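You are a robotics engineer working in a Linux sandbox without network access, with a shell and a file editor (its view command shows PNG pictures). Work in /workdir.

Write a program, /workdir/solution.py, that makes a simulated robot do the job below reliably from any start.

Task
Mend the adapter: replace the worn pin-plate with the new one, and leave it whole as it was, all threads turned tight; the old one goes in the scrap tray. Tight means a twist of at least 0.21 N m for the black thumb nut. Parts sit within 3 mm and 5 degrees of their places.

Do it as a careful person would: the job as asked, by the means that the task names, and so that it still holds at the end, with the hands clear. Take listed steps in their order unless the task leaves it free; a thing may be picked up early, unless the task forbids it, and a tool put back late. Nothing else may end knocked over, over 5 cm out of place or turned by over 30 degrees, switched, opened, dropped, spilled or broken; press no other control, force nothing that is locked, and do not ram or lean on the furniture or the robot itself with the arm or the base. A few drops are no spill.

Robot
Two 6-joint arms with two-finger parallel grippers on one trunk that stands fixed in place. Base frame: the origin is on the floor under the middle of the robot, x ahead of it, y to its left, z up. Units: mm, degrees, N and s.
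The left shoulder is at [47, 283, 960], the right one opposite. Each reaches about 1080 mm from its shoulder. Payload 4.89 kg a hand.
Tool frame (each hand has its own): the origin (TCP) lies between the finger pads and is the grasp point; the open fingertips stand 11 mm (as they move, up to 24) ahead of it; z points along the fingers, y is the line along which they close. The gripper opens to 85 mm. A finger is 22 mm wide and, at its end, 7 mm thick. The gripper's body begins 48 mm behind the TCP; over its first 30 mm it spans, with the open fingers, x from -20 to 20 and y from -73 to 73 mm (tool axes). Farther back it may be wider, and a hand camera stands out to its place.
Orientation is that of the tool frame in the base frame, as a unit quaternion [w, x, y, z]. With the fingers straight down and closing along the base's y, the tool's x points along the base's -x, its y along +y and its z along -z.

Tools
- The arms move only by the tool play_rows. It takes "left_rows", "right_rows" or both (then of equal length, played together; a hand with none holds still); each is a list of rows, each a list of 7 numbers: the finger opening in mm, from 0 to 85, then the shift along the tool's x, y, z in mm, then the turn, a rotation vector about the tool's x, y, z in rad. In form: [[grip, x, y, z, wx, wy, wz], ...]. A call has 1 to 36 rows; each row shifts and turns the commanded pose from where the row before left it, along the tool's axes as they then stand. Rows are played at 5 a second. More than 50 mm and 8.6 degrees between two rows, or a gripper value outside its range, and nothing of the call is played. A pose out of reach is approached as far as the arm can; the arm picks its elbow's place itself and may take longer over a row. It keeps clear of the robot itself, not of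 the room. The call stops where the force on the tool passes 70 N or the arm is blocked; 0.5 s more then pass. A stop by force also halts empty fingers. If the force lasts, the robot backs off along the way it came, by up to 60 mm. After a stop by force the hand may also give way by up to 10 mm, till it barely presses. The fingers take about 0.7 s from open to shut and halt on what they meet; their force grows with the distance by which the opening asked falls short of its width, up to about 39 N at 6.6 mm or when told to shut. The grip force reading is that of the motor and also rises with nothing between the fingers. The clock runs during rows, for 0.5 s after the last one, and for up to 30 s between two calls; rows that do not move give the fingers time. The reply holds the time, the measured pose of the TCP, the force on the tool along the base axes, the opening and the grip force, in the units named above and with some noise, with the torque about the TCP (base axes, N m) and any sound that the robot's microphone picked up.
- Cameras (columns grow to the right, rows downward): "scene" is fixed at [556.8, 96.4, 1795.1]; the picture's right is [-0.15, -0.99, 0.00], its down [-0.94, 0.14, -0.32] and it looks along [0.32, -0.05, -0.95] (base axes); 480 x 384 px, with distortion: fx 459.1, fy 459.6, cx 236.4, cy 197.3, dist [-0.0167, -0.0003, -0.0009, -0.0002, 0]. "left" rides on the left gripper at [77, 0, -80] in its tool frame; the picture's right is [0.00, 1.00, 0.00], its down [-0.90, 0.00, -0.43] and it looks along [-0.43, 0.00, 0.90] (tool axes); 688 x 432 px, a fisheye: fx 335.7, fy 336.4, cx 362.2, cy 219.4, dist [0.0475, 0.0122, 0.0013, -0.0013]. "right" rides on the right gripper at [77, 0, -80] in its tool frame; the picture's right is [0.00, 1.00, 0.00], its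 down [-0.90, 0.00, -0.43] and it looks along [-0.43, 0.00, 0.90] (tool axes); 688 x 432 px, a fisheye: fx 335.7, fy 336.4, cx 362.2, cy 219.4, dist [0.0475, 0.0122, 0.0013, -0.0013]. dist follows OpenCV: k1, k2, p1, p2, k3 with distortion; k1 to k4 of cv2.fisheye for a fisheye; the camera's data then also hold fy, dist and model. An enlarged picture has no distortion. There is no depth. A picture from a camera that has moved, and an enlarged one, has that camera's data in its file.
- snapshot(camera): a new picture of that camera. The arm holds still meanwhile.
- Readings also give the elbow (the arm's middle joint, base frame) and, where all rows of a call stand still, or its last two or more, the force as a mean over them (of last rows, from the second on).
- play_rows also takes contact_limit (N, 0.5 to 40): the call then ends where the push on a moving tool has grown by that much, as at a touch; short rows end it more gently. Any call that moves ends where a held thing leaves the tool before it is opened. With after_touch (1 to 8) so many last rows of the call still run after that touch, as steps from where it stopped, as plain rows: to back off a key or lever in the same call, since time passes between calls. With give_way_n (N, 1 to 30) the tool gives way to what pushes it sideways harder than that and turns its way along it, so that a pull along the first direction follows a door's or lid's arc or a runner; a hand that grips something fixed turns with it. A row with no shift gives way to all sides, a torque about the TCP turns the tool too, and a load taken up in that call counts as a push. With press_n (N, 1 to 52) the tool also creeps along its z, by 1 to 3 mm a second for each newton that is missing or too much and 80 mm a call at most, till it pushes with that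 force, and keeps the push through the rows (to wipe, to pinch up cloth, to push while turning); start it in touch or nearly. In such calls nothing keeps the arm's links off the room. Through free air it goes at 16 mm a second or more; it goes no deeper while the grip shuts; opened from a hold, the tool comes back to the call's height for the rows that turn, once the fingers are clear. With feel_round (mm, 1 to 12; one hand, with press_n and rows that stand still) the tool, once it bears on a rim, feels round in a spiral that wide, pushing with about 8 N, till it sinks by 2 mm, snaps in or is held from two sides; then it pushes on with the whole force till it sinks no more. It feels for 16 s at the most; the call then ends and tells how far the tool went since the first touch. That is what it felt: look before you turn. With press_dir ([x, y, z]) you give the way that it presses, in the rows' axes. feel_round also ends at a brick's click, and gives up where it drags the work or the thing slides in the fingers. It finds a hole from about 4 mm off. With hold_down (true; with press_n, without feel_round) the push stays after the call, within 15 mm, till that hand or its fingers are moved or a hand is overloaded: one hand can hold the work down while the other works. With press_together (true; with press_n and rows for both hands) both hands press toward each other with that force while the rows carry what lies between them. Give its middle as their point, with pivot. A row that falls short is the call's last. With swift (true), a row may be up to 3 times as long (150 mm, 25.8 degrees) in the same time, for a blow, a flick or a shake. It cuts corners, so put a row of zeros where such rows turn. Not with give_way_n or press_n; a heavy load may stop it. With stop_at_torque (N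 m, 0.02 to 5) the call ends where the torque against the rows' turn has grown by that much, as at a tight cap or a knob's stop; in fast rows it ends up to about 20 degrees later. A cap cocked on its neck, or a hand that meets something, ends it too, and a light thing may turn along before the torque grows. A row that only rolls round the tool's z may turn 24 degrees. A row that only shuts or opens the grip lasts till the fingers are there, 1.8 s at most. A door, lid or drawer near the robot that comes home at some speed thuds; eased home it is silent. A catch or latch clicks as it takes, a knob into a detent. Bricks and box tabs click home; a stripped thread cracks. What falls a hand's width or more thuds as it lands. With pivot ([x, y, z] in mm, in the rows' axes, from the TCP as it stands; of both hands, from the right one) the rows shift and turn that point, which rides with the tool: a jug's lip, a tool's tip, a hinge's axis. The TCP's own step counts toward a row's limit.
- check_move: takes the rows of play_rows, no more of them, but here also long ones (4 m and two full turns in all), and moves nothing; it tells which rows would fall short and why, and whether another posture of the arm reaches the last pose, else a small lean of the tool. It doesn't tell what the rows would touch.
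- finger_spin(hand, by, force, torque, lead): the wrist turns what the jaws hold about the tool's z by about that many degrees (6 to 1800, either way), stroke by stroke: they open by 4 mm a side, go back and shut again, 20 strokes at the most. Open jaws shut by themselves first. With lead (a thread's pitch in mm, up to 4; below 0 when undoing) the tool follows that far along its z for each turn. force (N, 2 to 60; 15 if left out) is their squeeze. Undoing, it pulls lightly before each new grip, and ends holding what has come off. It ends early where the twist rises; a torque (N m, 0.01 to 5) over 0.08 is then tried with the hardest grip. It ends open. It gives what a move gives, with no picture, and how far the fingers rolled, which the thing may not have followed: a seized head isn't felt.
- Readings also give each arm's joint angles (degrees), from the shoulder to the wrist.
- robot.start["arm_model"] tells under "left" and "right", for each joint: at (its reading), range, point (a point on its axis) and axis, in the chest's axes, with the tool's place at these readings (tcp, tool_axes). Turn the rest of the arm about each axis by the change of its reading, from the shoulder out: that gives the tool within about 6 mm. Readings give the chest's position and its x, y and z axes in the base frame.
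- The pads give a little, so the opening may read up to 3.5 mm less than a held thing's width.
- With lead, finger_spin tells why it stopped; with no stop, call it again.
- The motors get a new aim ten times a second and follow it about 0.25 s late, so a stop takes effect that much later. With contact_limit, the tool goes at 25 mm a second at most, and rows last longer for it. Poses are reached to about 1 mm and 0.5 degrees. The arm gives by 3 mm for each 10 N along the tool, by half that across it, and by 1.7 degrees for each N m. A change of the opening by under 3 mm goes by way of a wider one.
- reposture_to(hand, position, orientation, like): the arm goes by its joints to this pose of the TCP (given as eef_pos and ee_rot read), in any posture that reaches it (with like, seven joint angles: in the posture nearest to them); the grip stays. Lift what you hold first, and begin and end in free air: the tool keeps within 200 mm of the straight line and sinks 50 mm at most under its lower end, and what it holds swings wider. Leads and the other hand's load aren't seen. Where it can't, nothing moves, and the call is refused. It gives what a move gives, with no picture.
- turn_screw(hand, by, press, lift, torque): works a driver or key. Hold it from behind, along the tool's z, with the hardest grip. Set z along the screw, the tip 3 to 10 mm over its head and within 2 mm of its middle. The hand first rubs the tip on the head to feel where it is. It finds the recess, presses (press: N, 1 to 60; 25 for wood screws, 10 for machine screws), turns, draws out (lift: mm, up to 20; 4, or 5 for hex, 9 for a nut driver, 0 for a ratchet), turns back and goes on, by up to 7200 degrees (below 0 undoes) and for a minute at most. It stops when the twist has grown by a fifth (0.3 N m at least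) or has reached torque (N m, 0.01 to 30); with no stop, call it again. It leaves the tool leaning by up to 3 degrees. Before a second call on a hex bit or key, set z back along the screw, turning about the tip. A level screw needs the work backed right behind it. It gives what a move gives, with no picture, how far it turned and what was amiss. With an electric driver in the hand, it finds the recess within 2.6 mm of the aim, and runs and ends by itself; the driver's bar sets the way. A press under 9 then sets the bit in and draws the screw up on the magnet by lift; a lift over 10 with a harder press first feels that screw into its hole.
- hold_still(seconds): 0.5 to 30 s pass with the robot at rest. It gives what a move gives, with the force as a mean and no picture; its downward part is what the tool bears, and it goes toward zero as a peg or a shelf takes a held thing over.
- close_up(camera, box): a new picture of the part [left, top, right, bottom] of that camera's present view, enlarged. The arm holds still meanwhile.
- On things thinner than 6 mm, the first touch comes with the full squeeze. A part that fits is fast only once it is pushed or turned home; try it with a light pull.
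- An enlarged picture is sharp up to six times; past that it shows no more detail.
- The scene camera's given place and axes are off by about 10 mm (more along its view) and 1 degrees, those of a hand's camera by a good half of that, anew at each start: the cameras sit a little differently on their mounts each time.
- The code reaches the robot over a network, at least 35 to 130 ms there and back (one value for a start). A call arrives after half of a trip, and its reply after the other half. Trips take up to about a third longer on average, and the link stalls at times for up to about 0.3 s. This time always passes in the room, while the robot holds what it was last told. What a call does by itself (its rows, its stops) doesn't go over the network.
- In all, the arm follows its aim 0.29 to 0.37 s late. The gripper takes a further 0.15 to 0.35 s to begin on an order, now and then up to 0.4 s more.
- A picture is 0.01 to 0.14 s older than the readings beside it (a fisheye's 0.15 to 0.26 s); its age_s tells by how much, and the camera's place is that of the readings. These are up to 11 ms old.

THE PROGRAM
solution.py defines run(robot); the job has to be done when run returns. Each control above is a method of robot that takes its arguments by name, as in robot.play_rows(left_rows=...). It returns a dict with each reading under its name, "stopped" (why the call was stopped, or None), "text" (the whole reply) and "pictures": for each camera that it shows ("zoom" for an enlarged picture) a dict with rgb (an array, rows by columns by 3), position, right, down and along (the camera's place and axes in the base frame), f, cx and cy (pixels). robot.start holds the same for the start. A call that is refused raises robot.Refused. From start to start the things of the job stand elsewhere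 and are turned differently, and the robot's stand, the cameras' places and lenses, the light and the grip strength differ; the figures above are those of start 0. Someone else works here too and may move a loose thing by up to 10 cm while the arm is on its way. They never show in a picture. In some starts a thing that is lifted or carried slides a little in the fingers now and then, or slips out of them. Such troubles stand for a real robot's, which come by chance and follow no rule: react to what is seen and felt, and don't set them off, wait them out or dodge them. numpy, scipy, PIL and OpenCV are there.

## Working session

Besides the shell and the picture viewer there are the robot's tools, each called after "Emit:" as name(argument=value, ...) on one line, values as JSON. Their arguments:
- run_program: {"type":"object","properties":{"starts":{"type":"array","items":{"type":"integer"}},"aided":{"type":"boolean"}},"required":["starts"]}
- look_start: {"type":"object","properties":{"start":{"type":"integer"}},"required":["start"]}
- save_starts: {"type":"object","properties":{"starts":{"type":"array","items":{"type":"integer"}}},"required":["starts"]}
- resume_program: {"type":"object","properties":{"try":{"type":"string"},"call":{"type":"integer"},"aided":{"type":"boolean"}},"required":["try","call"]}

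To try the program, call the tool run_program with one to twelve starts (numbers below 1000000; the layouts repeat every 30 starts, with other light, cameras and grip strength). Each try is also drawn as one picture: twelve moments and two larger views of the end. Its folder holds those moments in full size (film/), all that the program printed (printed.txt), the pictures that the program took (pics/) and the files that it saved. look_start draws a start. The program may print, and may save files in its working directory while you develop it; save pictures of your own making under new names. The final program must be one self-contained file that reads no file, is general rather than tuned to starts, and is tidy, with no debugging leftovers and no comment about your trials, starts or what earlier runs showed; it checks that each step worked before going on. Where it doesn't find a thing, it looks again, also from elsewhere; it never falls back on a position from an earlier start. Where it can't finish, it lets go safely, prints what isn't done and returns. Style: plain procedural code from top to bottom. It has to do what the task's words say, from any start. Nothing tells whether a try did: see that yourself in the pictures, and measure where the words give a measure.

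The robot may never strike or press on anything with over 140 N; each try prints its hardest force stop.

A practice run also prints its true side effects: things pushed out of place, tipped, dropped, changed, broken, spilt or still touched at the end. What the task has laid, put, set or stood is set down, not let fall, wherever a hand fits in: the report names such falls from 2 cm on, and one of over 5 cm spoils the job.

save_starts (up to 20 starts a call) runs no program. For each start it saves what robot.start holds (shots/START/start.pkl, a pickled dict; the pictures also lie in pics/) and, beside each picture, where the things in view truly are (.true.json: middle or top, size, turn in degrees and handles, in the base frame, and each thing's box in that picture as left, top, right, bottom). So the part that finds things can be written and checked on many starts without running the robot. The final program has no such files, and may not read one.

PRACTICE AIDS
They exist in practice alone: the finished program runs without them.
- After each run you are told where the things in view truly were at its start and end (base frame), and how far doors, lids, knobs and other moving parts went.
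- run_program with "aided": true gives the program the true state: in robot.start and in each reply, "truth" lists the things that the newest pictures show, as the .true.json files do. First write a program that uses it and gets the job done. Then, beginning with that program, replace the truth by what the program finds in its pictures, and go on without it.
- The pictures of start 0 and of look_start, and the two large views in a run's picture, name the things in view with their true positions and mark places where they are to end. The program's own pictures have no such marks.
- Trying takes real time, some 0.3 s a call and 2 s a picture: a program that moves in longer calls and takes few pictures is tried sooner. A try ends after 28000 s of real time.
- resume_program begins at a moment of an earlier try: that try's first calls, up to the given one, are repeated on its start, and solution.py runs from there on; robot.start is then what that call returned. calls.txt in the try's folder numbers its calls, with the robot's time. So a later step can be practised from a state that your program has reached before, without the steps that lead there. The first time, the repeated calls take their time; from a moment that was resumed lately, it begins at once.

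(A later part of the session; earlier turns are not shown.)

```bash
cd /workdir && cat src/c_motion.py src/d_find.py
```

```text
# ---------------------------------------------------------------- moving

def call(control, **arguments):
    """Use one of the robot's controls and keep the readings that it gives."""
    try:
        reply = getattr(world['robot'], control)(**arguments)
    except world['robot'].Refused as refusal:
        raise Trouble(f'{control} was refused: {refusal}') from None
    world['read'].update(reply)
    return reply


def tool_of(hand):
    turn = Rotation.from_quat(np.roll(world['read'][hand + '_ee_rot'], -1))
    return pose(world['read'][hand + '_eef_pos'], turn.as_rotvec(degrees=True))


def downward(position, yaw, lean=(0, 0, 0)):
    """The tool's pose with the fingers down and its x turned to yaw, then leant over."""
    return pose(position, lean) @ pose(turn=(0, 0, yaw)) @ pose(turn=(180, 0, 0))


def lean_of(tool):
    return 180 - tilt_of(tool)


def shoulder_of(hand):
    return np.add(world['read']['arm_model'][hand]['point'][0], world['read']['chest position'])


def arm_heading(hand, tool):
    """The direction in which the arm stretches out for this tool pose."""
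    arm = world['read']['arm_model'][hand]
    aside = np.subtract(arm['tcp'], arm['point'][0]) @ arm['axis'][1]
    x, y, _ = apply(tool, (0, 0, -HAND_LENGTH)) - shoulder_of(hand)
    return np.degrees(np.arctan2(y, x) - np.arcsin(aside / np.hypot(x, y)))


def coordinates(hand, tool):
    """The position, yaw and lean of a tool pose. The yaw jumps only where the wrist can't go."""
    lean, outward = turn_between(-UP, tool[:3, 2]), arm_heading(hand, tool)
    return np.r_[tool[:3, 3], outward + (yaw_of(pose(turn=-lean) @ tool) - outward) % 360, lean]


def line(hand, start, end, step=40):
    """The poses on the straight way from start (left out) to end, a row apart."""
    first, last = coordinates(hand, start), coordinates(hand, end)
    way = last - first
    count = int(max(norm(way[:3]) / step, (abs(way[3]) + norm(way[4:])) / 8)) + 1
    return [downward(c[:3], c[3], c[4:]) for c in np.linspace(first, last, count + 1)[1:]]


def route(hand, end):
    """The poses on a way to end that rises, passes over what stands near it, and comes down."""
    start, name = tool_of(hand), world['held'].get(hand)
    points, step = obstacles(name), 15 if name else 30
    load = corners_of(hand_solids(world['read'][hand + '_width']))
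    if name:
        load = np.r_[load, points_of(name, inv(start) @ world['at'][name])]
    way = [start] + line(hand, start, end, 30)
    floors = [points[norm(points[:, :2] - tool[:2, 3], axis=1) < 115 + 4 * lean_of(tool), 2]
              .max(initial=world['bench'] + 30) + CLEAR for tool in way]
    heights = np.array([floor - (load @ tool[2, :3]).min() for floor, tool in zip(floors, way)])
    heights = np.minimum(np.maximum.accumulate(heights), np.maximum.accumulate(heights[::-1])[::-1])
    way = [raised(tool, max(0, height - tool[2, 3])) for height, tool in zip(heights, way)]
    across = [tool for a, b in zip(way, way[1:]) for tool in line(hand, a, b, step)]
    return (line(hand, start, way[0], step) + [way[0]] + across + [way[-1]]
            + line(hand, way[-1], end, step))


def rows_for(hand, poses):
    steps = [inv(a) @ b for a, b in zip([tool_of(hand)] + poses, poses)]
    return [np.r_[world['grip'][hand], step[:3, 3], np.radians(turn_of(step))].round(6).tolist()
            for step in steps]


def has_room(hand, name, tool, width):
    """Whether the arm can take this pose at a thing, with the wrist and the open hand clear.

    A leaning hand needs reach to spare, as it travels higher. It is not let lean out over the
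    back of the bench, where unknown things stand.
    """
    across = pose(turn=(0, 0, arm_heading(hand, tool)))[:3, 1]
    wrist, inward = apply(tool, (0, 0, -HAND_LENGTH)), unit(np.cross(across, tool[:3, 2]))
    joints = wrist + WRIST_LINK * np.array([inward, inward + across, inward - across, (0, 0, 0)])
    return (norm(joints[0] + 3 * lean_of(tool) * UP - shoulder_of(hand)) < ARM_LENGTH
            and norm(turn_between(inward, tool[:3, 0])) < WRIST
            and wrist[0] < max(tool[0, 3], world['at']['base'][0, 3]) + 30
            and depths_round(name, joints).max() < -62
            and overlap(name, hand_solids(width + FINGER_PLAY), tool) < -0.5)


def reaches(hand, end):
    """Whether the arm can go to this pose."""
    poses = line(hand, tool_of(hand), end)[::-5][::-1]
    return 'fall short' not in call('check_move', **{hand + '_rows': rows_for(hand, poses)})['text']


def pull_on(hand):
    """How hard the hand is drawn downward."""
    return -world['read'][hand + '_ft_force'][2]


def grips(hand):
    """Whether the fingers stand as far apart as the thing that they went for is wide."""
    return -4 < world['read'][hand + '_width'] - world['width'][hand] < 2.5


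def lose(name):
    """Note that a thing and its riders have to be searched for, from where they last were."""
    for thing in with_riders(name, np.eye(4)):
        world['lost'][thing] = world['at'].pop(thing)


def follow(hand, poses, **limits):
    """Move through these poses and come to rest. Returns whether one of the limits stopped it."""
    start, rows = tool_of(hand), rows_for(hand, poses + [poses[-1]] * 2)
    for first in range(0, len(rows), 36):
        stopped = call('play_rows', **{hand + '_rows': rows[first:first + 36]}, **limits)['stopped']
        if stopped:
            break
    if hand in world['held']:
        name = world['held'][hand]
        world['at'].update(with_riders(name, tool_of(hand) @ inv(start) @ world['at'][name]))
        if not grips(hand):
            lose(world['held'].pop(hand))
            set_grip(hand, world['width'][hand] + FINGER_PLAY)
            raise Trouble(f'the {name} has slipped out of the fingers')
    if stopped and not limits:
        raise DeadEnd(f'the {hand} arm stopped: {stopped}')
    if not limits and not agree(tool_of(hand), poses[-1], 15, 10):
        raise Trouble(f'the {hand} arm has fallen short')
    return bool(stopped)


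def move(hand, end, step=40, **limits):
    return follow(hand, line(hand, tool_of(hand), end, step), **limits)


def travel(hand, end):
    follow(hand, route(hand, end))


def set_grip(hand, opening):
    world['grip'][hand] = opening
    follow(hand, [tool_of(hand)])


def align(hand, goal, within=0.45):
    """Nudge the tool till its readings agree with the goal; the joints have some play."""
    for _ in range(7):
        miss = inv(tool_of(hand)) @ goal
        if max(norm(miss[:3, 3] * [1, 1, 0.3]), norm(turn_of(miss) * [0.5, 0.5, 1])) < within:
            break
        move(hand, goal, 10)
        if norm(world['read'][hand + '_ft_force'][:2]) > 3:
            break


def lower(hand, depth, step, force=3):
    """Go straight down by this depth, or till a touch. Returns whether there was one."""
    return move(hand, raised(tool_of(hand), -depth), step, contact_limit=force)


def feel_down(hand):
    """Push lightly down and feel round in a small spiral, till what is held sinks no more."""
    tool = tool_of(hand)
    follow(hand, [tool], press_n=4, feel_round=2.5, press_dir=(-tool[2, :3]).tolist())


def roll(hand, angle, pitch=0.0, about=(0, 0, 0), **limits):
    """Turn round a line along the tool's z, following a thread of that pitch."""
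    axis = tool_of(hand) @ pose(about)
    turns = np.linspace(0, angle, int(abs(angle) / 23.9) + 2)[1:]
    return follow(hand, [axis @ pose((0, 0, pitch * turn / 360), (0, 0, turn)) @ inv(pose(about))
                         for turn in turns], **limits)


def wrist_of(hand):
    """How far the wrist is rolled from its middle, in the sense that tightens."""
    arm = world['read']['arm_model'][hand]
    sense = np.sign(np.dot(arm['axis'][-1], arm['tool_axes'][2]))
    return sense * world['read'][hand + '_joint angles'][-1]
# ---------------------------------------------------------------- finding things

def view_from(hand, picture):
    return dict(picture, hand=hand, tool=tool_of(hand),
                fingers=finger_solids(world['read'][hand + '_width']),
                smooth=cv2.GaussianBlur(picture['rgb'].astype(np.float32) / 120, (0, 0), 0.9))


def close_view(hand, name):
    """An enlarged picture of the place where a thing is thought to be."""
    lens = dict(world['lens'][hand], hand=hand, tool=tool_of(hand))
    size = np.array(lens['rgb'].shape[1::-1])
    pixels = np.clip(project(lens, points_of(name, world['at'][name])), 0, size)
    half = size.min() / 2
    middle = np.clip((pixels.min(0) + pixels.max(0)) / 2, half, size - half)
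    box = np.r_[middle - half, middle + half].round().astype(int).tolist()
    return view_from(hand, call('close_up', camera=hand, box=box)['pictures']['zoom'])


def wide_view(hand):
    """A whole picture from the hand. It also renews the map of where the bench is bare."""
    view = view_from(hand, call('snapshot', camera=hand)['pictures'][hand])
    if hand not in world['gain']:
        above_fingers = view['smooth'][:len(view['smooth']) * 2 // 3]
        world['gain'][hand] = np.float32(BENCH_COLOUR) / np.median(above_fingers, axis=(0, 1))
    shades, seen = flatten(view, world['bench'], world['at'])
    seen = cv2.erode(np.uint8(seen), np.ones((7, 7))) > 0
    world['bare'][seen] = coloured(shades, ['bench'])[seen]
    return view


def shades_of(hand, picture):
    """Hue, saturation and brightness of a picture from this hand."""
    shades = cv2.cvtColor(picture * world['gain'][hand], cv2.COLOR_RGB2HSV)
    shades[..., 0] = (shades[..., 0] + 60) % 360 - 60
    return shades


def flatten(view, height, scene):
    """The picture laid out on the map at this height, and where it shows nothing of the scene."""
    eye = camera_of(view)[:3, 3]
    rays = np.dstack([MAP, np.full(MAP.shape[:2], height)]).reshape(-1, 3) - eye
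    points = eye + rays * (eye[2] - world['bench']) / (eye[2] - height)
    pixels = project(view, points).reshape(MAP.shape).astype(np.float32)
    seen = unit(rays)[:, 2] < -0.4
    seen[seen] = in_sight(view, points[seen], scene)
    flat = cv2.remap(view['smooth'], pixels, None, cv2.INTER_LINEAR)
    return shades_of(view['hand'], flat), seen.reshape(MAP.shape[:2])


def coloured(shades, colours):
    return np.any([cv2.inRange(shades, *np.float32(COLOURS[colour])) for colour in colours], axis=0)


def gaps_round(name, turned):
    """For the cells round a thing's middle, how far each lies from the thing, turned so."""
    outline = (points_of(name, turned @ pose(-middle_of(name)))[:, :2] / CELL).round()
    half = int(np.abs(outline).max() + 55 / CELL)
    outside = np.ones((2 * half + 1, 2 * half + 1), np.uint8)
    cv2.fillConvexPoly(outside, cv2.convexHull(outline.astype(np.int32) + half), 0)
    return cv2.distanceTransform(outside, cv2.DIST_L2, 5) * CELL


def sightings(view, name):
    """Rough poses at which the picture has a patch of the thing's colour and shape."""
    middle = middle_of(name)
    height = world['bench'] + middle[2]
    shades, seen = flatten(view, height, others_than(name))
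    patches = np.float32(coloured(shades, THINGS[name]['colours']) & seen)
    ground = np.float32(np.where(seen, coloured(shades, ['bench']), 0.5)) - patches
    turns = [pose(turn=(0, 0, yaw)) for yaw in range(0, 180, 180 if name in NUTS else 5)]
    scores = []
    for turned in turns:
        gaps = gaps_round(name, turned)
        inner, ring = np.float32(gaps == 0), np.float32((gaps > 4) & (gaps < 15 + middle[2]))
        scores.append(cv2.filter2D(patches, -1, inner / inner.sum()) ** 2
                      * (1 + cv2.filter2D(ground, -1, ring / ring.sum())))
    scores, found = np.array(scores), []
    while scores.max() > 0.2 and len(found) < 4:
        turn, row, column = np.unravel_index(scores.argmax(), scores.shape)
        found.append(pose((*MAP[row, column], height)) @ turns[turn] @ pose(-middle))
        scores[:, norm(MAP - MAP[row, column], axis=2) < 30 + 2 * middle[2]] = 0
    return found


def adopt(view, guesses, shift, angle, least):
    """Note the best of the guesses, slid and turned to fit the view. Returns whether it fits."""
    quality, fit = best_fit(view, guesses, (shift, shift, 0, 0, 0, angle))
    if quality > least:
        world['at'].update(fit)
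    return quality > least


def spot(view, name):
    """Look in a whole picture for a thing that stands on the bench. Returns whether it is there."""
    places = sightings(view, name)
    if name in world['at']:
        before = world['at'][name]
        places = [at @ pose(turn=(0, 0, 180 * (at[:3, 0] @ before[:3, 0] < 0)))
                  for at in places if norm(at[:2, 3] - before[:2, 3]) < MOVED]
    return adopt(view, [with_riders(name, at) for at in places], 15, 8, SURE_FIT)


def confirm(hand, name):
    """Measure a thing that should lie where it was last seen. Returns whether it does."""
    either_way = name not in NUTS + ('base', 'bridge', 'scrap tray') and not is_mounted(name)
    guesses = [with_riders(name, world['at'][name] @ pose(turn=(0, 0, yaw)))
               for yaw in ((0, 180) if either_way else (0,))]
    return adopt(close_view(hand, name), guesses, 8, 5, GOOD_FIT)


def lookouts(hand):
    return [downward((x, y, world['bench'] + 290), 180) for x, y in LOOKOUTS[hand]]


def find(hand, name):
    """Locate a thing: where it was last seen, else anywhere in sight, else from elsewhere."""
    known = name in world['at']
    if known and confirm(hand, name):
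        return
    if not known or lies_flat(name):
        for lookout in [tool_of(hand)] * known + lookouts(hand):
            travel(hand, lookout)
            if spot(wide_view(hand), name):
                return
    if known and 'holds' in THINGS[name]:
        lose(name)
    raise Trouble(f'the {name} is not to be seen')


def is_still_there(hand, name):
    """Locate a thing anew. Returns whether it is as near to the hand as it was thought to be."""
    before = inv(tool_of(hand)) @ world['at'][name]
    find(hand, name)
    return agree(before, inv(tool_of(hand)) @ world['at'][name], 8, 15)


def hover(hand, names, place):
    """Go to the tool pose that place() gives, till a look at these things bears it out."""
    for _ in range(5):
        travel(hand, place())
        if all(is_still_there(hand, name) for name in names):
            return
    raise Trouble(f'the hand does not get over the {names[-1]}')


def look_at_adapter():
    hover(WORKER, ['base'], lambda: downward(apply(world['at']['base'], (0, 0, 190)), 180))


def calibrate(hand, names):
    """Find these things, stacked as one, and measure the camera's mount on views all round them."""
    def stack(at):
        return {name: at @ pose(np.subtract(THINGS[name]['seat'], THINGS[first]['seat']))
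                for name in names}

    first, given, play = names[0], world['mount'][hand], (6, 6, 6, 1, 1, 1)
    for lookout in lookouts(hand) * 2:
        travel(hand, lookout)
        view = wide_view(hand)
        quality, fit = best_fit(view, map(stack, sightings(view, first)), (15, 15, 6, 0, 0, 8))
        if quality < GOOD_FIT - 0.2:
            continue
        at = raised(fit[first], world['bench'] - fit[first][2, 3])
        world['at'].update(stack(at))
        wide, close = [view], []
        for yaw, lean in ((90, 0), (180, 0), (180, 30), (270, 0)):
            middle = np.mean([place[:3, 3] for place in stack(at).values()], axis=0)
            travel(hand, downward(middle, yaw) @ pose(turn=(0, -lean, 0)) @ pose((0, 0, -124)))
            wide.append(view_from(hand, call('snapshot', camera=hand)['pictures'][hand]))
            at = fit_edges(wide, stack(at), (20, 20, 0, 0, 0, 5), (40, 24, 16, 8, 4), play)[first]
            world['at'].update(stack(at))
            close.append(close_view(hand, first))
        fit = max(stack(at), stack(at @ pose(turn=180 * UP)), key=lambda way: support(close, way))
        fit = fit_edges(close, fit, (20, 20, 3 * (hand == WORKER), 0, 0, 10), (6, 4, 3, 2), play)
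        if min(support([view], fit) for view in close) > GOOD_FIT:
            world['at'].update(fit)
            world['bench'] = fit[first][2, 3]
            return
        world['mount'][hand] = given
    raise Trouble(f'the {first} is not to be seen')


def free_cells(name, turned, hands, margin):
    """Where the thing, turned so, has this much bare bench round it and these hands reach it."""
    taken = cv2.morphologyEx(np.float32(~world['bare']), cv2.MORPH_OPEN, np.ones((3, 3)))
    for other, at in others_than(name).items():
        cells = ((points_of(other, at)[:, :2] - MAP[0, 0]) / CELL).round().astype(np.int32)
        cv2.fillConvexPoly(taken, cv2.convexHull(cells), 1)
    free = cv2.filter2D(taken, -1, np.float32(gaps_round(name, turned) < margin)) < 5
    free &= np.abs(MAP[..., 1] - world['at']['base'][1, 3]) < WORK_ROOM
    for hand in hands:
        free &= norm(MAP - shoulder_of(hand)[:2], axis=2) < 865
    return free


# ---------------------------------------------------------------- finding what has fallen

def silhouette(view, solids, at):
    """The pixels that solids at this pose cover."""
    mask = np.zeros(view['rgb'].shape[:2], np.uint8)
    for solid in solids:
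        outline = project(view, apply(at, points_on([solid]))).round().astype(np.int32)
        cv2.fillConvexPoly(mask, cv2.convexHull(outline), 1)
    return mask


def signs_of(view, name):
    """How much each pixel speaks for the thing, from -1 to 1.

    Its colour tells little where a known thing has that too, or in a patch that runs out of
    the picture. Another colour tells little where the thing may be hidden.
    """
    shades = shades_of(view['hand'], view['smooth'])
    own = coloured(shades, THINGS[name]['colours'])
    patches = cv2.connectedComponents(np.uint8(own), connectivity=4)[1]
    shared = np.isin(patches, np.append(patches[[0, -1]], patches[:, [0, -1]]))
    screened = fingers = silhouette(view, view['fingers'], view['tool']) > 0
    for other, at in sorted(world['at'].items(), key=lambda pair: pair[1][2, 3]):
        covered, dark = (cv2.dilate(silhouette(view, solids, at), None, iterations=2) > 0
                         for solids in (solids_of(other), THINGS[other].get('dark', [])))
        shared[covered] = coloured(shades, THINGS[other]['colours'][:1])[covered]
        shared |= (dark | fingers) & coloured(shades, DARK)
        screened = screened | covered
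    signs = np.float32(np.where(own, 1 - 0.95 * shared, 0.4 * screened - 0.6))
    return cv2.GaussianBlur(signs, (0, 0), 1.0)


def colour_evidence(views, name, at):
    """The sum of the signs in the pixels that a thing at this pose would cover."""
    masks = [silhouette(view, THINGS[name]['body'], at) for view in views]
    return sum(cv2.mean(view['signs'], mask)[0] * cv2.countNonZero(mask)
               for view, mask in zip(views, masks))


def edge_evidence(views, name, at):
    """For each point of the outline of a thing at this pose, how well it lies on an edge."""
    matches = match_edges(views, [name], {**world['at'], name: at}, 2)
    return np.hstack([0] + [found * np.exp(-norm(project(view, points) - edges, axis=1) ** 2)
                            for view, points, _, edges, found in matches])


def likely_pose(views, name, place, lie, tumbled):
    """The pose near a place at which a thing, rolled by this angle, best matches the colours."""
    def placed(values):
        return (pose(values[:3], values[5] * UP) @ pose(turn=(0, values[4] * tumbled, 0))
                @ pose(turn=(lie + values[3] * tumbled, 0, 0)) @ pose(-middle_of(name)))

    def loss(values):
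        return -colour_evidence(views, name, placed(values))

    random = np.random.default_rng(lie)
    middles = random.uniform((-150, -150, 0), (150, 150, POST_TOP + 20), (100000, 3))
    middles += (*place, world['bench'])
    signs = sum(map_coordinates(view['signs'], project(view, middles).T[::-1], order=0)
                for view in views)
    middles = middles[np.argsort(-random.normal(signs, 0.3))[:150]]
    best = min(np.c_[middles, random.uniform(-1, 1, middles.shape) * (30, 40, 180)], key=loss)
    for step in (15, 5):
        options = {'initial_simplex': np.r_[[best], best + step * np.eye(6)], 'maxfev': 150}
        best = minimize(loss, best, method='Nelder-Mead', options=options).x
    return placed(best)


def refined(views, name, at, tilt):
    """The pose near this one that fits the edges, if it may tilt by about this much."""
    return fit_edges(views, {name: at}, (10, 10, 10, tilt, tilt, 10), (10, 6, 4, 3, 2))[name]


def possible_poses(views, name, place):
    """Poses that fit the views: on the thing's posts, or near a place, on any side or tumbled."""
    for height in np.arange(0, THINGS[name]['entry'] + 2, 7):
        yield refined(views, name, seat_of(name) @ pose(height * UP), 5 * (height > 0))
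    for lie, tumbled in product((0, 90, 180, 270), (False, True)):
        rough = likely_pose(views, name, place, lie, tumbled)
        drop = points_of(name, rough)[:, 2].min() - world['bench']
        for yaw, height in product((0, 180), (0,) if tumbled else (0, -drop)):
            yield refined(views, name, raised(rough, height) @ pose(turn=yaw * UP), 10 * tumbled)


def levelled(name, at):
    """The pose with the thing exactly on one of its sides, if it is nearly so.

    A plate's outline is the same from both sides; it is taken to lie right way up.
    """
    if 'plate' in name and tilt_of(at) > 100:
        at = at @ pose(2 * middle_of(name), (180, 0, 0))
    nearest = max(np.r_[at[:3, :3].T, -at[:3, :3].T], key=lambda axis: axis[2])
    middle = apply(at, middle_of(name))
    level = pose(middle, turn_between(nearest, UP)) @ pose(-middle) @ at
    return level if np.abs(points_of(name, level) - points_of(name, at)).max() < 2.5 else at


def unrest(name, at):
    """How far a thing at this pose would sink in, float, or hang over the points that bear it."""
    points, near = points_of(name, at), obstacles(name)
    sunk = depths_round(name, points)
    depths = np.r_[sunk, depths_in(solids_of(name), at, near)]
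    bearing = np.float32(np.r_[points, near][depths > min(depths.max(), 0) - 3, :2])
    overhang = -cv2.pointPolygonTest(cv2.convexHull(bearing), apply(at, middle_of(name))[:2], True)
    return max(sunk.max(), -depths.max(), min(overhang, 15))


def recognise(views, name, place):
    """The pose in which the views show a thing near a place, or None."""
    def merit(at):
        return (max(colour_evidence(views, name, at), 0) * sum(edge_evidence(views, name, at) - 0.4)
                * np.interp(unrest(name, at), (1.5, 5.5, 60), (1, 0.7, 0.2)))

    views = [{**view, 'signs': signs_of(view, name), 'all edges': 'plate' in name} for view in views]
    at = max(possible_poses(views, name, place), key=merit)
    pivot = pose(THINGS[name]['holds'][-1][0][2, 3] * UP)
    nudges = [pose(*nudge) for nudge in np.random.default_rng(0).normal(0, 5, (60, 2, 3))]
    for change in nudges + [pose(turn=turn) for turn in 180 * np.eye(3)]:
        at = max(at, refined(views, name, at @ pivot @ change @ inv(pivot), 10), key=merit)
    if (colour_evidence(views, name, at) < 400 or edge_evidence(views, name, at).mean() < 0.5
            or unrest(name, at) > 20):
        return None
    return levelled(name, at)


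def views_round(hand, place):
    """Pictures of a place from several sides."""
    views, base = [], world['at']['base'][:2, 3]
    middle = np.clip(place, base - (WORK_ROOM, WORK_ROOM - 100), base + (40, WORK_ROOM - 100))
    world['grip'][hand] = 85
    for offset in ((-30, 0), (-40, 120), (-140, 0), (-40, -120)):
        tool = downward((*(middle + offset), world['bench'] + 170), 180)
        if reaches(hand, tool):
            travel(hand, tool)
            views.append(wide_view(hand))
    return views


def note_found(views, name, at):
    """Note where a lost thing is. A board on its pins also shows how the plate under it lies."""
    del world['lost'][name]
    world['at'][name], carrier = at, carrier_of(name)
    if name == 'board':
        under = refined(views, carrier, at @ inv(seat_of(name)) @ world['at'][carrier], 5)
        if edge_evidence(views, carrier, under).mean() > 0.6:
            world['at'][carrier] = levelled(carrier, under)
    if is_seated(name):
        world['at'][name] = seat_of(name)


def search(hand, name):
    """Find a lost thing: under where it was last, else wherever something looks like it."""
    def places():
        yield world['lost'][name][:2, 3]
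        for lookout in lookouts(hand):
            travel(hand, lookout)
            for at in sightings(wide_view(hand), name):
                if np.all(np.abs(at - world['at']['base'])[:2, 3] < (250, WORK_ROOM + 80)):
                    yield at[:2, 3]

    for place in places():
        views = views_round(hand, place)
        at = recognise(views, name, place) if len(views) > 1 else None
        if at is not None:
            note_found(views, name, at)
            return
    raise DeadEnd(f'the {name} is nowhere to be seen')
```

```bash
cd /workdir && cat src/e_handle.py src/f_job.py
```

```text
# ---------------------------------------------------------------- choosing grips

def stands_free(name, held, width, up):
    """Whether the hand, at this pose on a thing, stays above what the thing stands on."""
    hand = apply(held, corners_of(hand_solids(width)))
    return (hand @ up).min() > (corners_of(solids_of(name)) @ up).min() + 1.3


def way_up(name, held, width):
    """The thing's direction that is up when it is set down with this grip: upright, else on end."""
    along = unit(np.cross(held[:3, 1], UP)) if name in NUTS else np.array([1.0, 0.0, 0.0])
    slant = THINGS[name].get('slant', 0) * UP
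    return next((up for up in (UP, unit(slant + along), unit(slant - along))
                 if stands_free(name, held, width, up) and held[:3, 2] @ up < -0.4), None)


def grips_on(name, at):
    """All tool poses on a thing that come from above, each with its width and its drawback."""
    holds = THINGS[name]['holds']
    if name in NUTS:
        level = np.degrees(np.arctan2(at[2, 1], at[2, 0] + 1e-3))
        holds = [(holds[0][0] @ pose(turn=(0, 0, level + yaw)), holds[0][1])
                 for yaw in range(0, 180, 30)]
    for (box, size), swing, yaw in product(holds, range(0, 360, 15), (0, 180)):
        length, width, height = size
        turned = pose(turn=(0, swing, 0)) @ pose(turn=(0, 0, yaw))
        if lean_of(at @ box @ turned) > 62:
            continue
        face = np.array(list(product(np.linspace(-10, 10, 6) * (length > 0), [0],
                                     np.linspace(-0.45, 0.45, 10) * height)))
        for aside, depth in product((0, 4, -4, 8, -8), (7, 4, 3, 2, 0)):
            on_box = turned @ pose((aside, 0, depth - fingertip(width)))
            x, _, z = apply(inv(on_box), face).T
            missed = np.mean((np.abs(x) > 11) | (z > fingertip(width)))
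            for shift in (0, 20, -20, 40, -40, 58, -58):
                if abs(shift) <= length / 2 and missed < 0.72:
                    yield (box @ pose((shift, 0, 0)) @ on_box, width,
                           200 * missed + abs(shift) + abs(aside) - depth)


def ranked_grips(name, at):
    """The grips after which a thing at this pose can be set down; first square over its middle."""
    choices = []
    for held, width, drawback in grips_on(name, at):
        up = way_up(name, held, width) if stands_free(name, held, width, at[2, :3]) else None
        if up is not None:
            leans = lean_of(at @ held) ** 2 + norm(turn_between(-up, held[:3, 2])) ** 2
            wrist = abs(yaw_of(at @ held) % 360 - 170)
            choices.append((drawback + leans / 12 + 900 * (1 - up[2]) + wrist / 20, held, width))
    return [choice[1:] for choice in sorted(choices, key=lambda choice: choice[0])]


def clear_height(hand, name, tool):
    """How far over this pose at a thing the hand is well clear of all other things."""
    solids, near, height = hand_solids(world['grip'][hand]), obstacles(name), HOVER
    while depths_in(solids, raised(tool, height - 5), near).max() > -5:
        height += 10
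    return height


def push_free(hand, name):
    """With the sides of the shut fingers, push a loose thing away from what hems it in."""
    points, near = points_of(name, world['at'][name]), obstacles(name)
    foot = np.r_[points[:, :2].mean(0), points[:, 2].min()]
    near = KDTree(near[near[:, 2] > foot[2] + 5])
    if is_mounted(name) or near.query(points)[0].min() > 60:
        return
    ways = [pose(turn=(yaw_of(world['at'][name]) + yaw) * UP)[:3, 0] for yaw in range(0, 360, 90)]
    ways.sort(key=lambda way: -near.query(points + 40 * way)[0].mean())
    for way, lean, yaw in product(ways, (0, 30, -30), (0, 180)):
        along = (points - foot) @ way
        column, row = (((foot + way * (along.max() + 70))[:2] - MAP[0, 0]) / CELL).astype(int)
        tip = foot + way * (along.min() - 16) + (3 + abs(lean) / 10) * UP
        start = downward(tip, heading_of(way) + yaw, lean * way) @ pose(-fingertip(0) * UP)
        stroke = [pose(length * way) @ start for length in (0, 22, 44, 66)]
        if (world['bare'][row:row + 4, column:column + 4].any()
                and all(has_room(hand, name, tool, -FINGER_PLAY) for tool in stroke)):
            world['grip'][hand] = 0
            travel(hand, raised(start, clear_height(hand, name, start)))
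            if not move(hand, start, 3, contact_limit=4):
                move(hand, stroke[-1], 2, contact_limit=12)
            move(hand, raised(tool_of(hand), HOVER), 10)
            return


def start_over(hand, name, why):
    """Give up this attempt at a thing: make room round it, and have it searched for anew."""
    push_free(hand, name)
    lose(name)
    return Trouble(why)


def best_grip(hand, name):
    """The tool's pose on a thing, and the width there, that is best as room and reach allow."""
    at = world['at'][name]
    for held, width in ranked_grips(name, at):
        if (has_room(hand, name, at @ held, width)
                and reaches(hand, raised(at @ held, HOVER if is_mounted(name) else 50))):
            return held, width
    raise start_over(hand, name, f'the fingers cannot get at the {name}')


# ---------------------------------------------------------------- taking and placing

def close_on(hand, name):
    set_grip(hand, 0)
    if not grips(hand):
        release(hand)
        lose(name)
        raise Trouble(f'the fingers have missed the {name}')


def release(hand):
    """Open the fingers and draw them up."""
    world['held'].pop(hand, None)
    set_grip(hand, world['width'][hand] + FINGER_PLAY)
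    move(hand, raised(tool_of(hand), HOVER), 10)


def reach_round(hand, name):
    """Bring the open fingers down on both sides of a thing."""
    held = None

    def over_it():
        nonlocal held
        held, world['width'][hand] = best_grip(hand, name)
        world['grip'][hand] = world['width'][hand] + FINGER_PLAY
        tool, entry = world['at'][name] @ held, THINGS[name]['entry'] * is_mounted(name)
        return raised(tool, max(entry, clear_height(hand, name, tool)))

    hover(hand, [carrier_of(name)] * is_mounted(name) + [name], over_it)
    grip = world['at'][name] @ held
    align(hand, raised(grip, clear_height(hand, name, grip) - 5), 1.2)
    if move(hand, grip, 3, contact_limit=4) and not agree(tool_of(hand), grip, 2.5, 3):
        release(hand)
        raise start_over(hand, name, f'the fingers have met something over the {name}')
    align(hand, grip, 0.6)


def lift_off(hand, name, rise):
    """Draw the held thing gently up; if it sticks, put it back."""
    start = tool_of(hand)[2, 3]
    if lower(hand, -max(rise, 8), 4, 8) or pull_on(hand) > 8:
        lower(hand, tool_of(hand)[2, 3] - start, 2, 12)
        release(hand)
        raise start_over(hand, name, f'the {name} has stuck')


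def rise_off_posts(name):
    return THINGS[name]['entry'] + 3 - height_over(name, seat_of(name))


def take(hand, name):
    """Grip a thing and lift it, clear of the adapter; a nut on its thread is turned off first."""
    reach_round(hand, name)
    depths = depths_in(solids_of(name), world['at'][name], points_of('base', world['at']['base']))
    on_adapter = is_mounted(name) or depths.max() > -3
    if is_mounted(name) and name in NUTS:
        unscrew(hand, name)
    else:
        close_on(hand, name)
    world['held'][hand] = name
    lift_off(hand, name, rise_off_posts(name) * on_adapter)


def hold_of(hand):
    """The tool's pose on the thing that it holds."""
    return inv(world['at'][world['held'][hand]]) @ tool_of(hand)


def measure_held(hand):
    """See how the held thing sits in the fingers, where it may slide. Returns whether it shows."""
    name, view = world['held'][hand], close_view(hand, world['held'][hand])
    at = world['at'][name]
    freedom = (6, 1, 1, 0, 0, 0) if name in NUTS else (6, 1, 3, 0.3, 3, 1.5)
    quality, fit = best_fit(view, [with_riders(name, at)], freedom)
    if quality < GOOD_FIT + 0.15 * (name not in NUTS):
        pads = tool_of(hand) @ pose((0, 0, fingertip(world['width'][hand]) - 5))
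        guesses = [with_riders(name, pads @ pose((slide, 0, sag), (0, swing, 0)) @ inv(pads) @ at)
                   for slide, sag, swing in product((0, 8, -8), (0, 5), (0, 10, -10, 25, -25))]
        quality, fit = best_fit(view, guesses, (6, 1, 3, 0.3, 8, freedom[5]))
    if quality > GOOD_FIT:
        world['at'].update(fit)
    return quality > GOOD_FIT


def is_held_square(hand):
    """Whether the fingers hold the thing deep enough, from above and near its middle."""
    name, held = world['held'][hand], hold_of(hand)
    tip = apply(inv(THINGS[name]['holds'][0][0]) @ held, (0, 0, fingertip(world['width'][hand])))
    return lean_of(held) < 8 and tip[2] < 2.5 and norm(tip[:2]) < (1.8 if name in NUTS else 25)


def set_down(hand, place):
    """Lower the held thing onto a place till it bears, and let go."""
    name = world['held'][hand]
    move(hand, raised(place, height_over(name, place)) @ hold_of(hand), 10)
    if not lower(hand, height_over(name, place) - 9, 4):
        lower(hand, 20, 1)
    height = height_over(name, place)
    if height > 15:
        wide_view(hand)
        raise Trouble(f'the {name} has met something on its way down')
    release(hand)
    world['at'].update(with_riders(name, place))
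    if abs(height) > 3:
        lose(name)


def parking_place(hand, hands):
    """Where the held thing can be set down and taken again: its cell, turn and margin, or None."""
    name, held, width = world['held'][hand], hold_of(hand), world['width'][hand]
    near = world['at']['base'][:2, 3] + ((-150, -150) if name == 'worn pin-plate' else (-30, 180))
    up = way_up(name, held @ pose((0, 0, -3)), width)
    stood = pose(turn=turn_between(UP if up is None else up, UP)) @ pose(-middle_of(name))
    stood = raised(stood, -points_of(name, stood)[:, 2].min())
    closing = (stood @ held)[:3, 1]
    for margin, heading in product((50, 42, 35, 25), (0, 180, 90, 45, 135)):
        turned = pose(turn=(0, 0, heading - heading_of(closing))) @ stood
        free = free_cells(name, turned, hands, margin + 30 * (tilt_of(stood) > 45))
        later = [grip for grip in ranked_grips(name, turned)[:10] if way_up(name, *grip) is UP]
        for cell in np.argwhere(free)[np.argsort(norm(MAP[free] - near, axis=1))][:6000:100]:
            place = pose((*MAP[tuple(cell)], world['bench'] + 2)) @ turned
            if has_room(hand, name, place @ held, width) and any(
                    has_room(hand, name, place @ grip, wide) for grip, wide in later):
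                return tuple(cell), turned, margin
    return None


def park(hand, name, hands=()):
    """Set the held thing down on bare bench near the adapter, within reach of these hands too."""
    hands = (hand, *hands)
    for lookout in lookouts(hand):
        room = parking_place(hand, hands)
        if room is None:
            travel(hand, lookout)
            wide_view(hand)
            continue
        cell, turned, margin = room
        place = pose((*MAP[cell], world['bench'])) @ turned
        travel(hand, raised(place, 40) @ hold_of(hand))
        measure_held(hand)
        wide_view(hand)
        if free_cells(name, turned, hands, margin - 20)[cell]:
            set_down(hand, place)
            return
    raise Trouble(f'there is no room on the bench for the {name}')


def pass_on(hand, name):
    """Lay the held thing where the other hand can take it."""
    park(hand, name, [HELPER])


def is_passed_on(name):
    return lies_flat(name) and norm((world['at'][name][:3, 3] - shoulder_of(HELPER))[:2]) < 870


def scrap(hand, name):
    """Lay the held thing on the floor of the scrap tray."""
    def place():
        ways = [world['at']['scrap tray'] @ pose(TRAY_FLOOR * UP, yaw * UP) for yaw in (0, 180)]
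        return max(ways, key=lambda way: way[:3, 0] @ world['at'][name][:3, 0])

    if lean_of(hold_of(hand)) > 8 or abs(hold_of(hand)[0, 3]) > 45:
        park(hand, name)
        return
    hover(hand, ['scrap tray'], lambda: raised(place(), 42) @ hold_of(hand))
    measure_held(hand)
    set_down(hand, place())
    move(hand, raised(tool_of(hand), 80))
    if name in world['at'] and not confirm(hand, name):
        lose(name)


def is_scrapped(name):
    x, y, z = apply(inv(world['at']['scrap tray']), points_of(name, world['at'][name])).T
    return np.abs(x).max() < 99 and np.abs(y).max() < 59 and z.min() < TRAY_FLOOR + 3


def over_seat(name, height):
    """The pose of a part this far over its seat; a nut keeps the yaw that it has."""
    seat = raised(seat_of(name), height)
    return pose(seat[:3, 3], (0, 0, yaw_of(world['at'][name]))) if name in NUTS else seat


def slide_on(hand, name, bearing):
    """Lower the held part over the posts till it bears less than this high over its seat.

    Where it catches on a tip or a shoulder, the hand feels round for the way on.
    """
    height = THINGS[name]['entry']
    for _ in range(5):
        if not measure_held(hand) or not is_held_square(hand):
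            break
        align(hand, over_seat(name, height + 2.5) @ hold_of(hand))
        lower(hand, height - bearing + 9, 1)
        if height_over(name, seat_of(name)) > bearing:
            feel_down(hand)
            measure_held(hand)
        height = height_over(name, seat_of(name))
        if height < bearing:
            return True
    return False


def fit(hand, name):
    """Put the held part in its place on the adapter, or else lay it aside for a new grip."""
    if is_held_square(hand):
        hover(hand, [carrier_of(name)],
              lambda: over_seat(name, THINGS[name]['entry'] + CLEAR) @ hold_of(hand))
        if name in NUTS:
            roll(hand, -WRIST - wrist_of(hand))
        if slide_on(hand, name, THREAD + 2 if name in NUTS else 3):
            if name in NUTS:
                screw_down(hand, name)
            release(hand)
            world['at'].update(with_riders(name, over_seat(name, 0)))
            if not confirm(hand, name) or not is_seated(name):
                lose(name)
            return
        print(f'The {name} has not gone on; it is gripped anew.')
        lift_off(hand, name, rise_off_posts(name))
    park(hand, name)


def is_fitted(name):
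    return is_seated(name) and (name not in NUTS or name in world['tight'])


# ---------------------------------------------------------------- the nuts

def new_stroke(hand, name, wrist, height):
    """Let go of a nut that is this far up its thread, roll the wrist to there and grip anew."""
    width = world['width'][hand]
    world['at'][name] = raised(seat_of(name), height)
    set_grip(hand, width + FINGER_PLAY)
    roll(hand, wrist - wrist_of(hand))
    middle = apply(world['at'][name], (0, 0, 3.5 + fingertip(width)))
    move(hand, downward(middle, yaw_of(tool_of(hand))))
    close_on(hand, name)


def on_thread(hand):
    """Whether the gripped nut resists a light pull; if it doesn't, it is lifted a little."""
    free = tool_of(hand)[2, 3] + 4
    for _ in range(10):
        if tool_of(hand)[2, 3] > free:
            return False
        move(hand, raised(tool_of(hand), 1.5))
        if pull_on(hand) > 3.5:
            break
    move(hand, raised(tool_of(hand), -1.5))
    return True


def unscrew(hand, name):
    """Turn a nut off its thread, stroke by stroke, and keep it in the fingers."""
    height = np.clip(height_over(name, seat_of(name)), 0, THREAD)
    world['tight'].discard(name)
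    for _ in range(14):
        new_stroke(hand, name, WRIST, height)
        if roll(hand, -2 * WRIST, PITCH, stop_at_torque=0.8):
            break
        height = min(height + PITCH * 2 * WRIST / 360, THREAD)
        if height == THREAD and not on_thread(hand):
            depth = 3.5 + fingertip(world['width'][hand])
            world['at'][name] = tool_of(hand) @ pose((0, 0, depth), (180, 0, 0))
            return
    release(hand)
    raise Trouble(f'the {name} does not come off')


def screw_down(hand, name):
    """Start the held nut on its thread, run it down and turn it tight."""
    height, middle = THREAD, inv(hold_of(hand))[:3, 3]
    for stroke in range(14):
        start = wrist_of(hand)
        lead, about = (2 * PITCH, middle) if stroke == 0 else (PITCH, (0, 0, 0))
        stopped = roll(hand, WRIST - start, lead, about, stop_at_torque=0.12)
        height = max(height - PITCH * (wrist_of(hand) - start) / 360, 0)
        if stroke == 0:
            if not on_thread(hand):
                raise Trouble(f'the {name} has not caught its thread')
            del world['held'][hand]
        if stopped and height < 2.5 and tighten(hand, name):
            world['tight'].add(name)
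            return
        new_stroke(hand, name, -WRIST, height)
    release(hand)
    raise Trouble(f'the {name} does not get tight')


def tighten(hand, name):
    """Turn a nut that has come down on, in small steps. Returns whether it is tight."""
    if wrist_of(hand) > WRIST - 90:
        new_stroke(hand, name, 0, 0)
    twists = [0.0] * 3
    while len(twists) < 21 and np.mean(twists[-4:]) < TWIST_AIM:
        roll(hand, 5, PITCH)
        twists.append(world['read'][hand + '_moment'][2])
    print(f'The {name} takes {np.mean(twists[-4:]):.2f} N m.')
    return np.mean(twists[-4:]) > TWIST_ENOUGH
# ---------------------------------------------------------------- the job

def begin(robot):
    world.update(robot=robot, read=dict(robot.start), lens=robot.start['pictures'], gain={},
                 mount={}, grip={WORKER: 85, HELPER: 85}, width={}, held={}, at={}, lost={},
                 tight=set(), bench=BENCH_GUESS, bare=np.zeros(MAP.shape[:2], bool))
    for hand in (WORKER, HELPER):
        camera = np.eye(4)
        camera[:3] = np.transpose([world['lens'][hand][key]
                                   for key in ('right', 'down', 'along', 'position')])
        mount = inv(tool_of(hand)) @ camera
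        world['mount'][hand] = pose(mount[:3, 3], turn_of(mount))


def rest(hand):
    travel(hand, downward(RESTS[hand], 180))


def survey():
    """Find the adapter and the new pin-plate, and see where the bench is bare."""
    rest(HELPER)
    calibrate(WORKER, AS_FOUND)
    travel(WORKER, lookouts(WORKER)[1])
    spot(wide_view(WORKER), 'scrap tray')
    find(WORKER, 'new pin-plate')


def bring(hand, name, put, is_done):
    """Take a thing and put it in the given way; after a mishap, go on from where things are.

    A board that has come off its pins is laid aside first.
    """
    for _ in range(14):
        try:
            for thing in list(world['lost']):
                search(hand, thing)
            if hand not in world['held']:
                if not is_seated('board') and not lies_flat('board'):
                    take(hand, 'board')
                elif is_done(name):
                    return
                else:
                    take(hand, name)
            if world['held'][hand] == name:
                put(hand, name)
            else:
                park(hand, 'board')
        except DeadEnd:
            raise
        except Trouble as trouble:
            print(f'Trying again: {trouble}.')
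    raise Trouble(f'the {name} could not be put in place')


def inspect():
    """Look the adapter over: every part has to be on its seat."""
    look_at_adapter()
    for name in MENDED[1:]:
        if not is_fitted(name):
            raise Trouble(f'the {name} is not in its place')
    rest(WORKER)


def clear_away():
    """Have the other hand take the worn plate to the scrap tray."""
    calibrate(HELPER, ['worn pin-plate'])
    find(HELPER, 'scrap tray')
    bring(HELPER, 'worn pin-plate', scrap, is_scrapped)
    rest(HELPER)


def give_up(hand):
    """Set down whatever the hand holds, let go and withdraw."""
    with suppress(Trouble):
        if hand in world['held']:
            park(hand, world['held'][hand])
    with suppress(Trouble):
        if hand in world['held']:
            lower(hand, tool_of(hand)[2, 3] - world['bench'], 3)
        if world['grip'][hand] == 0:
            release(hand)
        rest(hand)


def run(robot):
    steps = [('find the adapter and the new pin-plate', survey)]
    steps += [(f'take off the {name}', bring, WORKER, name, park, lies_flat)
              for name in NUTS + ('bridge', 'guide plate', 'worn pin-plate')]
    steps += [(f'fit the {name}', bring, WORKER, name, fit, is_fitted) for name in MENDED[1:]]
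    steps += [('pass the worn pin-plate to the other hand',
               bring, WORKER, 'worn pin-plate', pass_on, is_passed_on),
              ('check the adapter', inspect),
              ('put the worn pin-plate in the scrap tray', clear_away)]
    begin(robot)
    for index, (_, step, *arguments) in enumerate(steps):
        try:
            step(*arguments)
        except Trouble as trouble:
            give_up(WORKER)
            give_up(HELPER)
            print(f'Stopped: {trouble}. Not done:', '; '.join(left[0] for left in steps[index:]))
            return
    print('The adapter is mended and tight, and the worn pin-plate is in the scrap tray.')
```

```bash
cd /workdir && cat dev/build.py dev/lg.sh; ls runs/027_start26 | head -80; cat runs/027_start26/printed.txt | tail -40
```

```text
"""build.py [final] | [until N] | [rundir-prefix step [until]]"""
import os,sys,glob,base64,zlib,re
src=''.join(open(f).read().rstrip()+'\n\n\n' for f in sorted(glob.glob('src/*.py'))).rstrip()+'\n'
a=sys.argv[1:]
if a[:1]!=['final']:
    st,fr,un=[],0,99
    if a[:1]==['until']: un=int(a[1])
    elif a:
        fr=int(a[1]); un=int(a[2]) if len(a)>2 else 99
        for d in sorted(sum([glob.glob(x) for x in a[0].split(',')],[])):
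            if not os.path.exists(f'{d}/state{fr:02d}.pkl'): continue
            calls=[int(l.split()[0]) for l in open(d+'/log.txt') if f'STEP {fr} ' in l][0]; print(d,'resume at call',calls)
            st.append((calls,base64.b64encode(zlib.compress(open(f'{d}/state{fr:02d}.pkl','rb').read())).decode()))
    if os.environ.get('EXTRA'): src+='\n'+open(os.environ['EXTRA']).read()
    src+=f'\n_STATE={st!r}\n_FROM={fr}\n_UNTIL={un}\n_DROPS={os.environ.get("DROPS","{}")}\n'+open('dev/hook.py').read()
open('solution.py','w').write(src); compile(src,'solution.py','exec')
print(len(src.split('\n')),'lines',len(src),'bytes')
#!/bin/bash
# lg.sh run step [grep]
awk "/STEP $2 /{p=1;print;next} /STEP/{p=0} p" runs/$1/log.txt | sed 's/  */ /g; s/stopped in row \([0-9]*\) ([a-z]* hand): the force on.*/TOUCH\1/; s/stopped in row \([0-9]*\) ([a-z]* hand): the torque.*/TORQUE\1/; s/ move / /; s/,//g' | grep -E "${3:-.}" | cut -c1-${4:-170}
calls.txt
f001.jpg
f001.pkl
f002.jpg
f002.pkl
f003.jpg
f003.pkl
f004.jpg
f004.pkl
f005.jpg
f005.pkl
f006.jpg
f006.pkl
f007.jpg
f007.pkl
f008.jpg
f008.pkl
f009.jpg
f009.pkl
f011.jpg
f011.pkl
f012.jpg
f012.pkl
f013.jpg
f013.pkl
f014.jpg
f014.pkl
f015.jpg
f015.pkl
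f016.jpg
f016.pkl
f017.jpg
f017.pkl
f018.jpg
f018.pkl
f019.jpg
f019.pkl
f020.jpg
f020.pkl
f021.jpg
f021.pkl
f022.jpg
f022.pkl
f023.jpg
f023.pkl
f024.jpg
f024.pkl
f025.jpg
f025.pkl
f028.jpg
f028.pkl
f029.jpg
f029.pkl
f030.jpg
f030.pkl
f031.jpg
f031.pkl
f032.jpg
f032.pkl
f033.jpg
f033.pkl
f034.jpg
f034.pkl
f035.jpg
f035.pkl
f036.jpg
f036.pkl
f037.jpg
f037.pkl
f038.jpg
f038.pkl
f039.jpg
f039.pkl
f040.jpg
f040.pkl
f041.jpg
f041.pkl
f042.jpg
f042.pkl
f043.jpg
Trying again: the guide plate has slipped out of the fingers.
The second nut takes 0.41 N m.
The first nut takes 0.40 N m.
Trying again: the worn pin-plate has slipped out of the fingers.
Trying again: the worn pin-plate is not to be seen.
Trying again: the worn pin-plate is not to be seen.
Trying again: the worn pin-plate is not to be seen.
Trying again: the worn pin-plate is not to be seen.
Trying again: the worn pin-plate is not to be seen.
Trying again: the worn pin-plate is not to be seen.
Trying again: the worn pin-plate is not to be seen.
Trying again: the worn pin-plate is not to be seen.
Trying again: the worn pin-plate is not to be seen.
Trying again: the worn pin-plate is not to be seen.
Trying again: the worn pin-plate is not to be seen.
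Trying again: the worn pin-plate is not to be seen.
Trying again: the worn pin-plate is not to be seen.
Stopped: the worn pin-plate could not be put in place. Not done: put the worn pin-plate in the scrap tray
```

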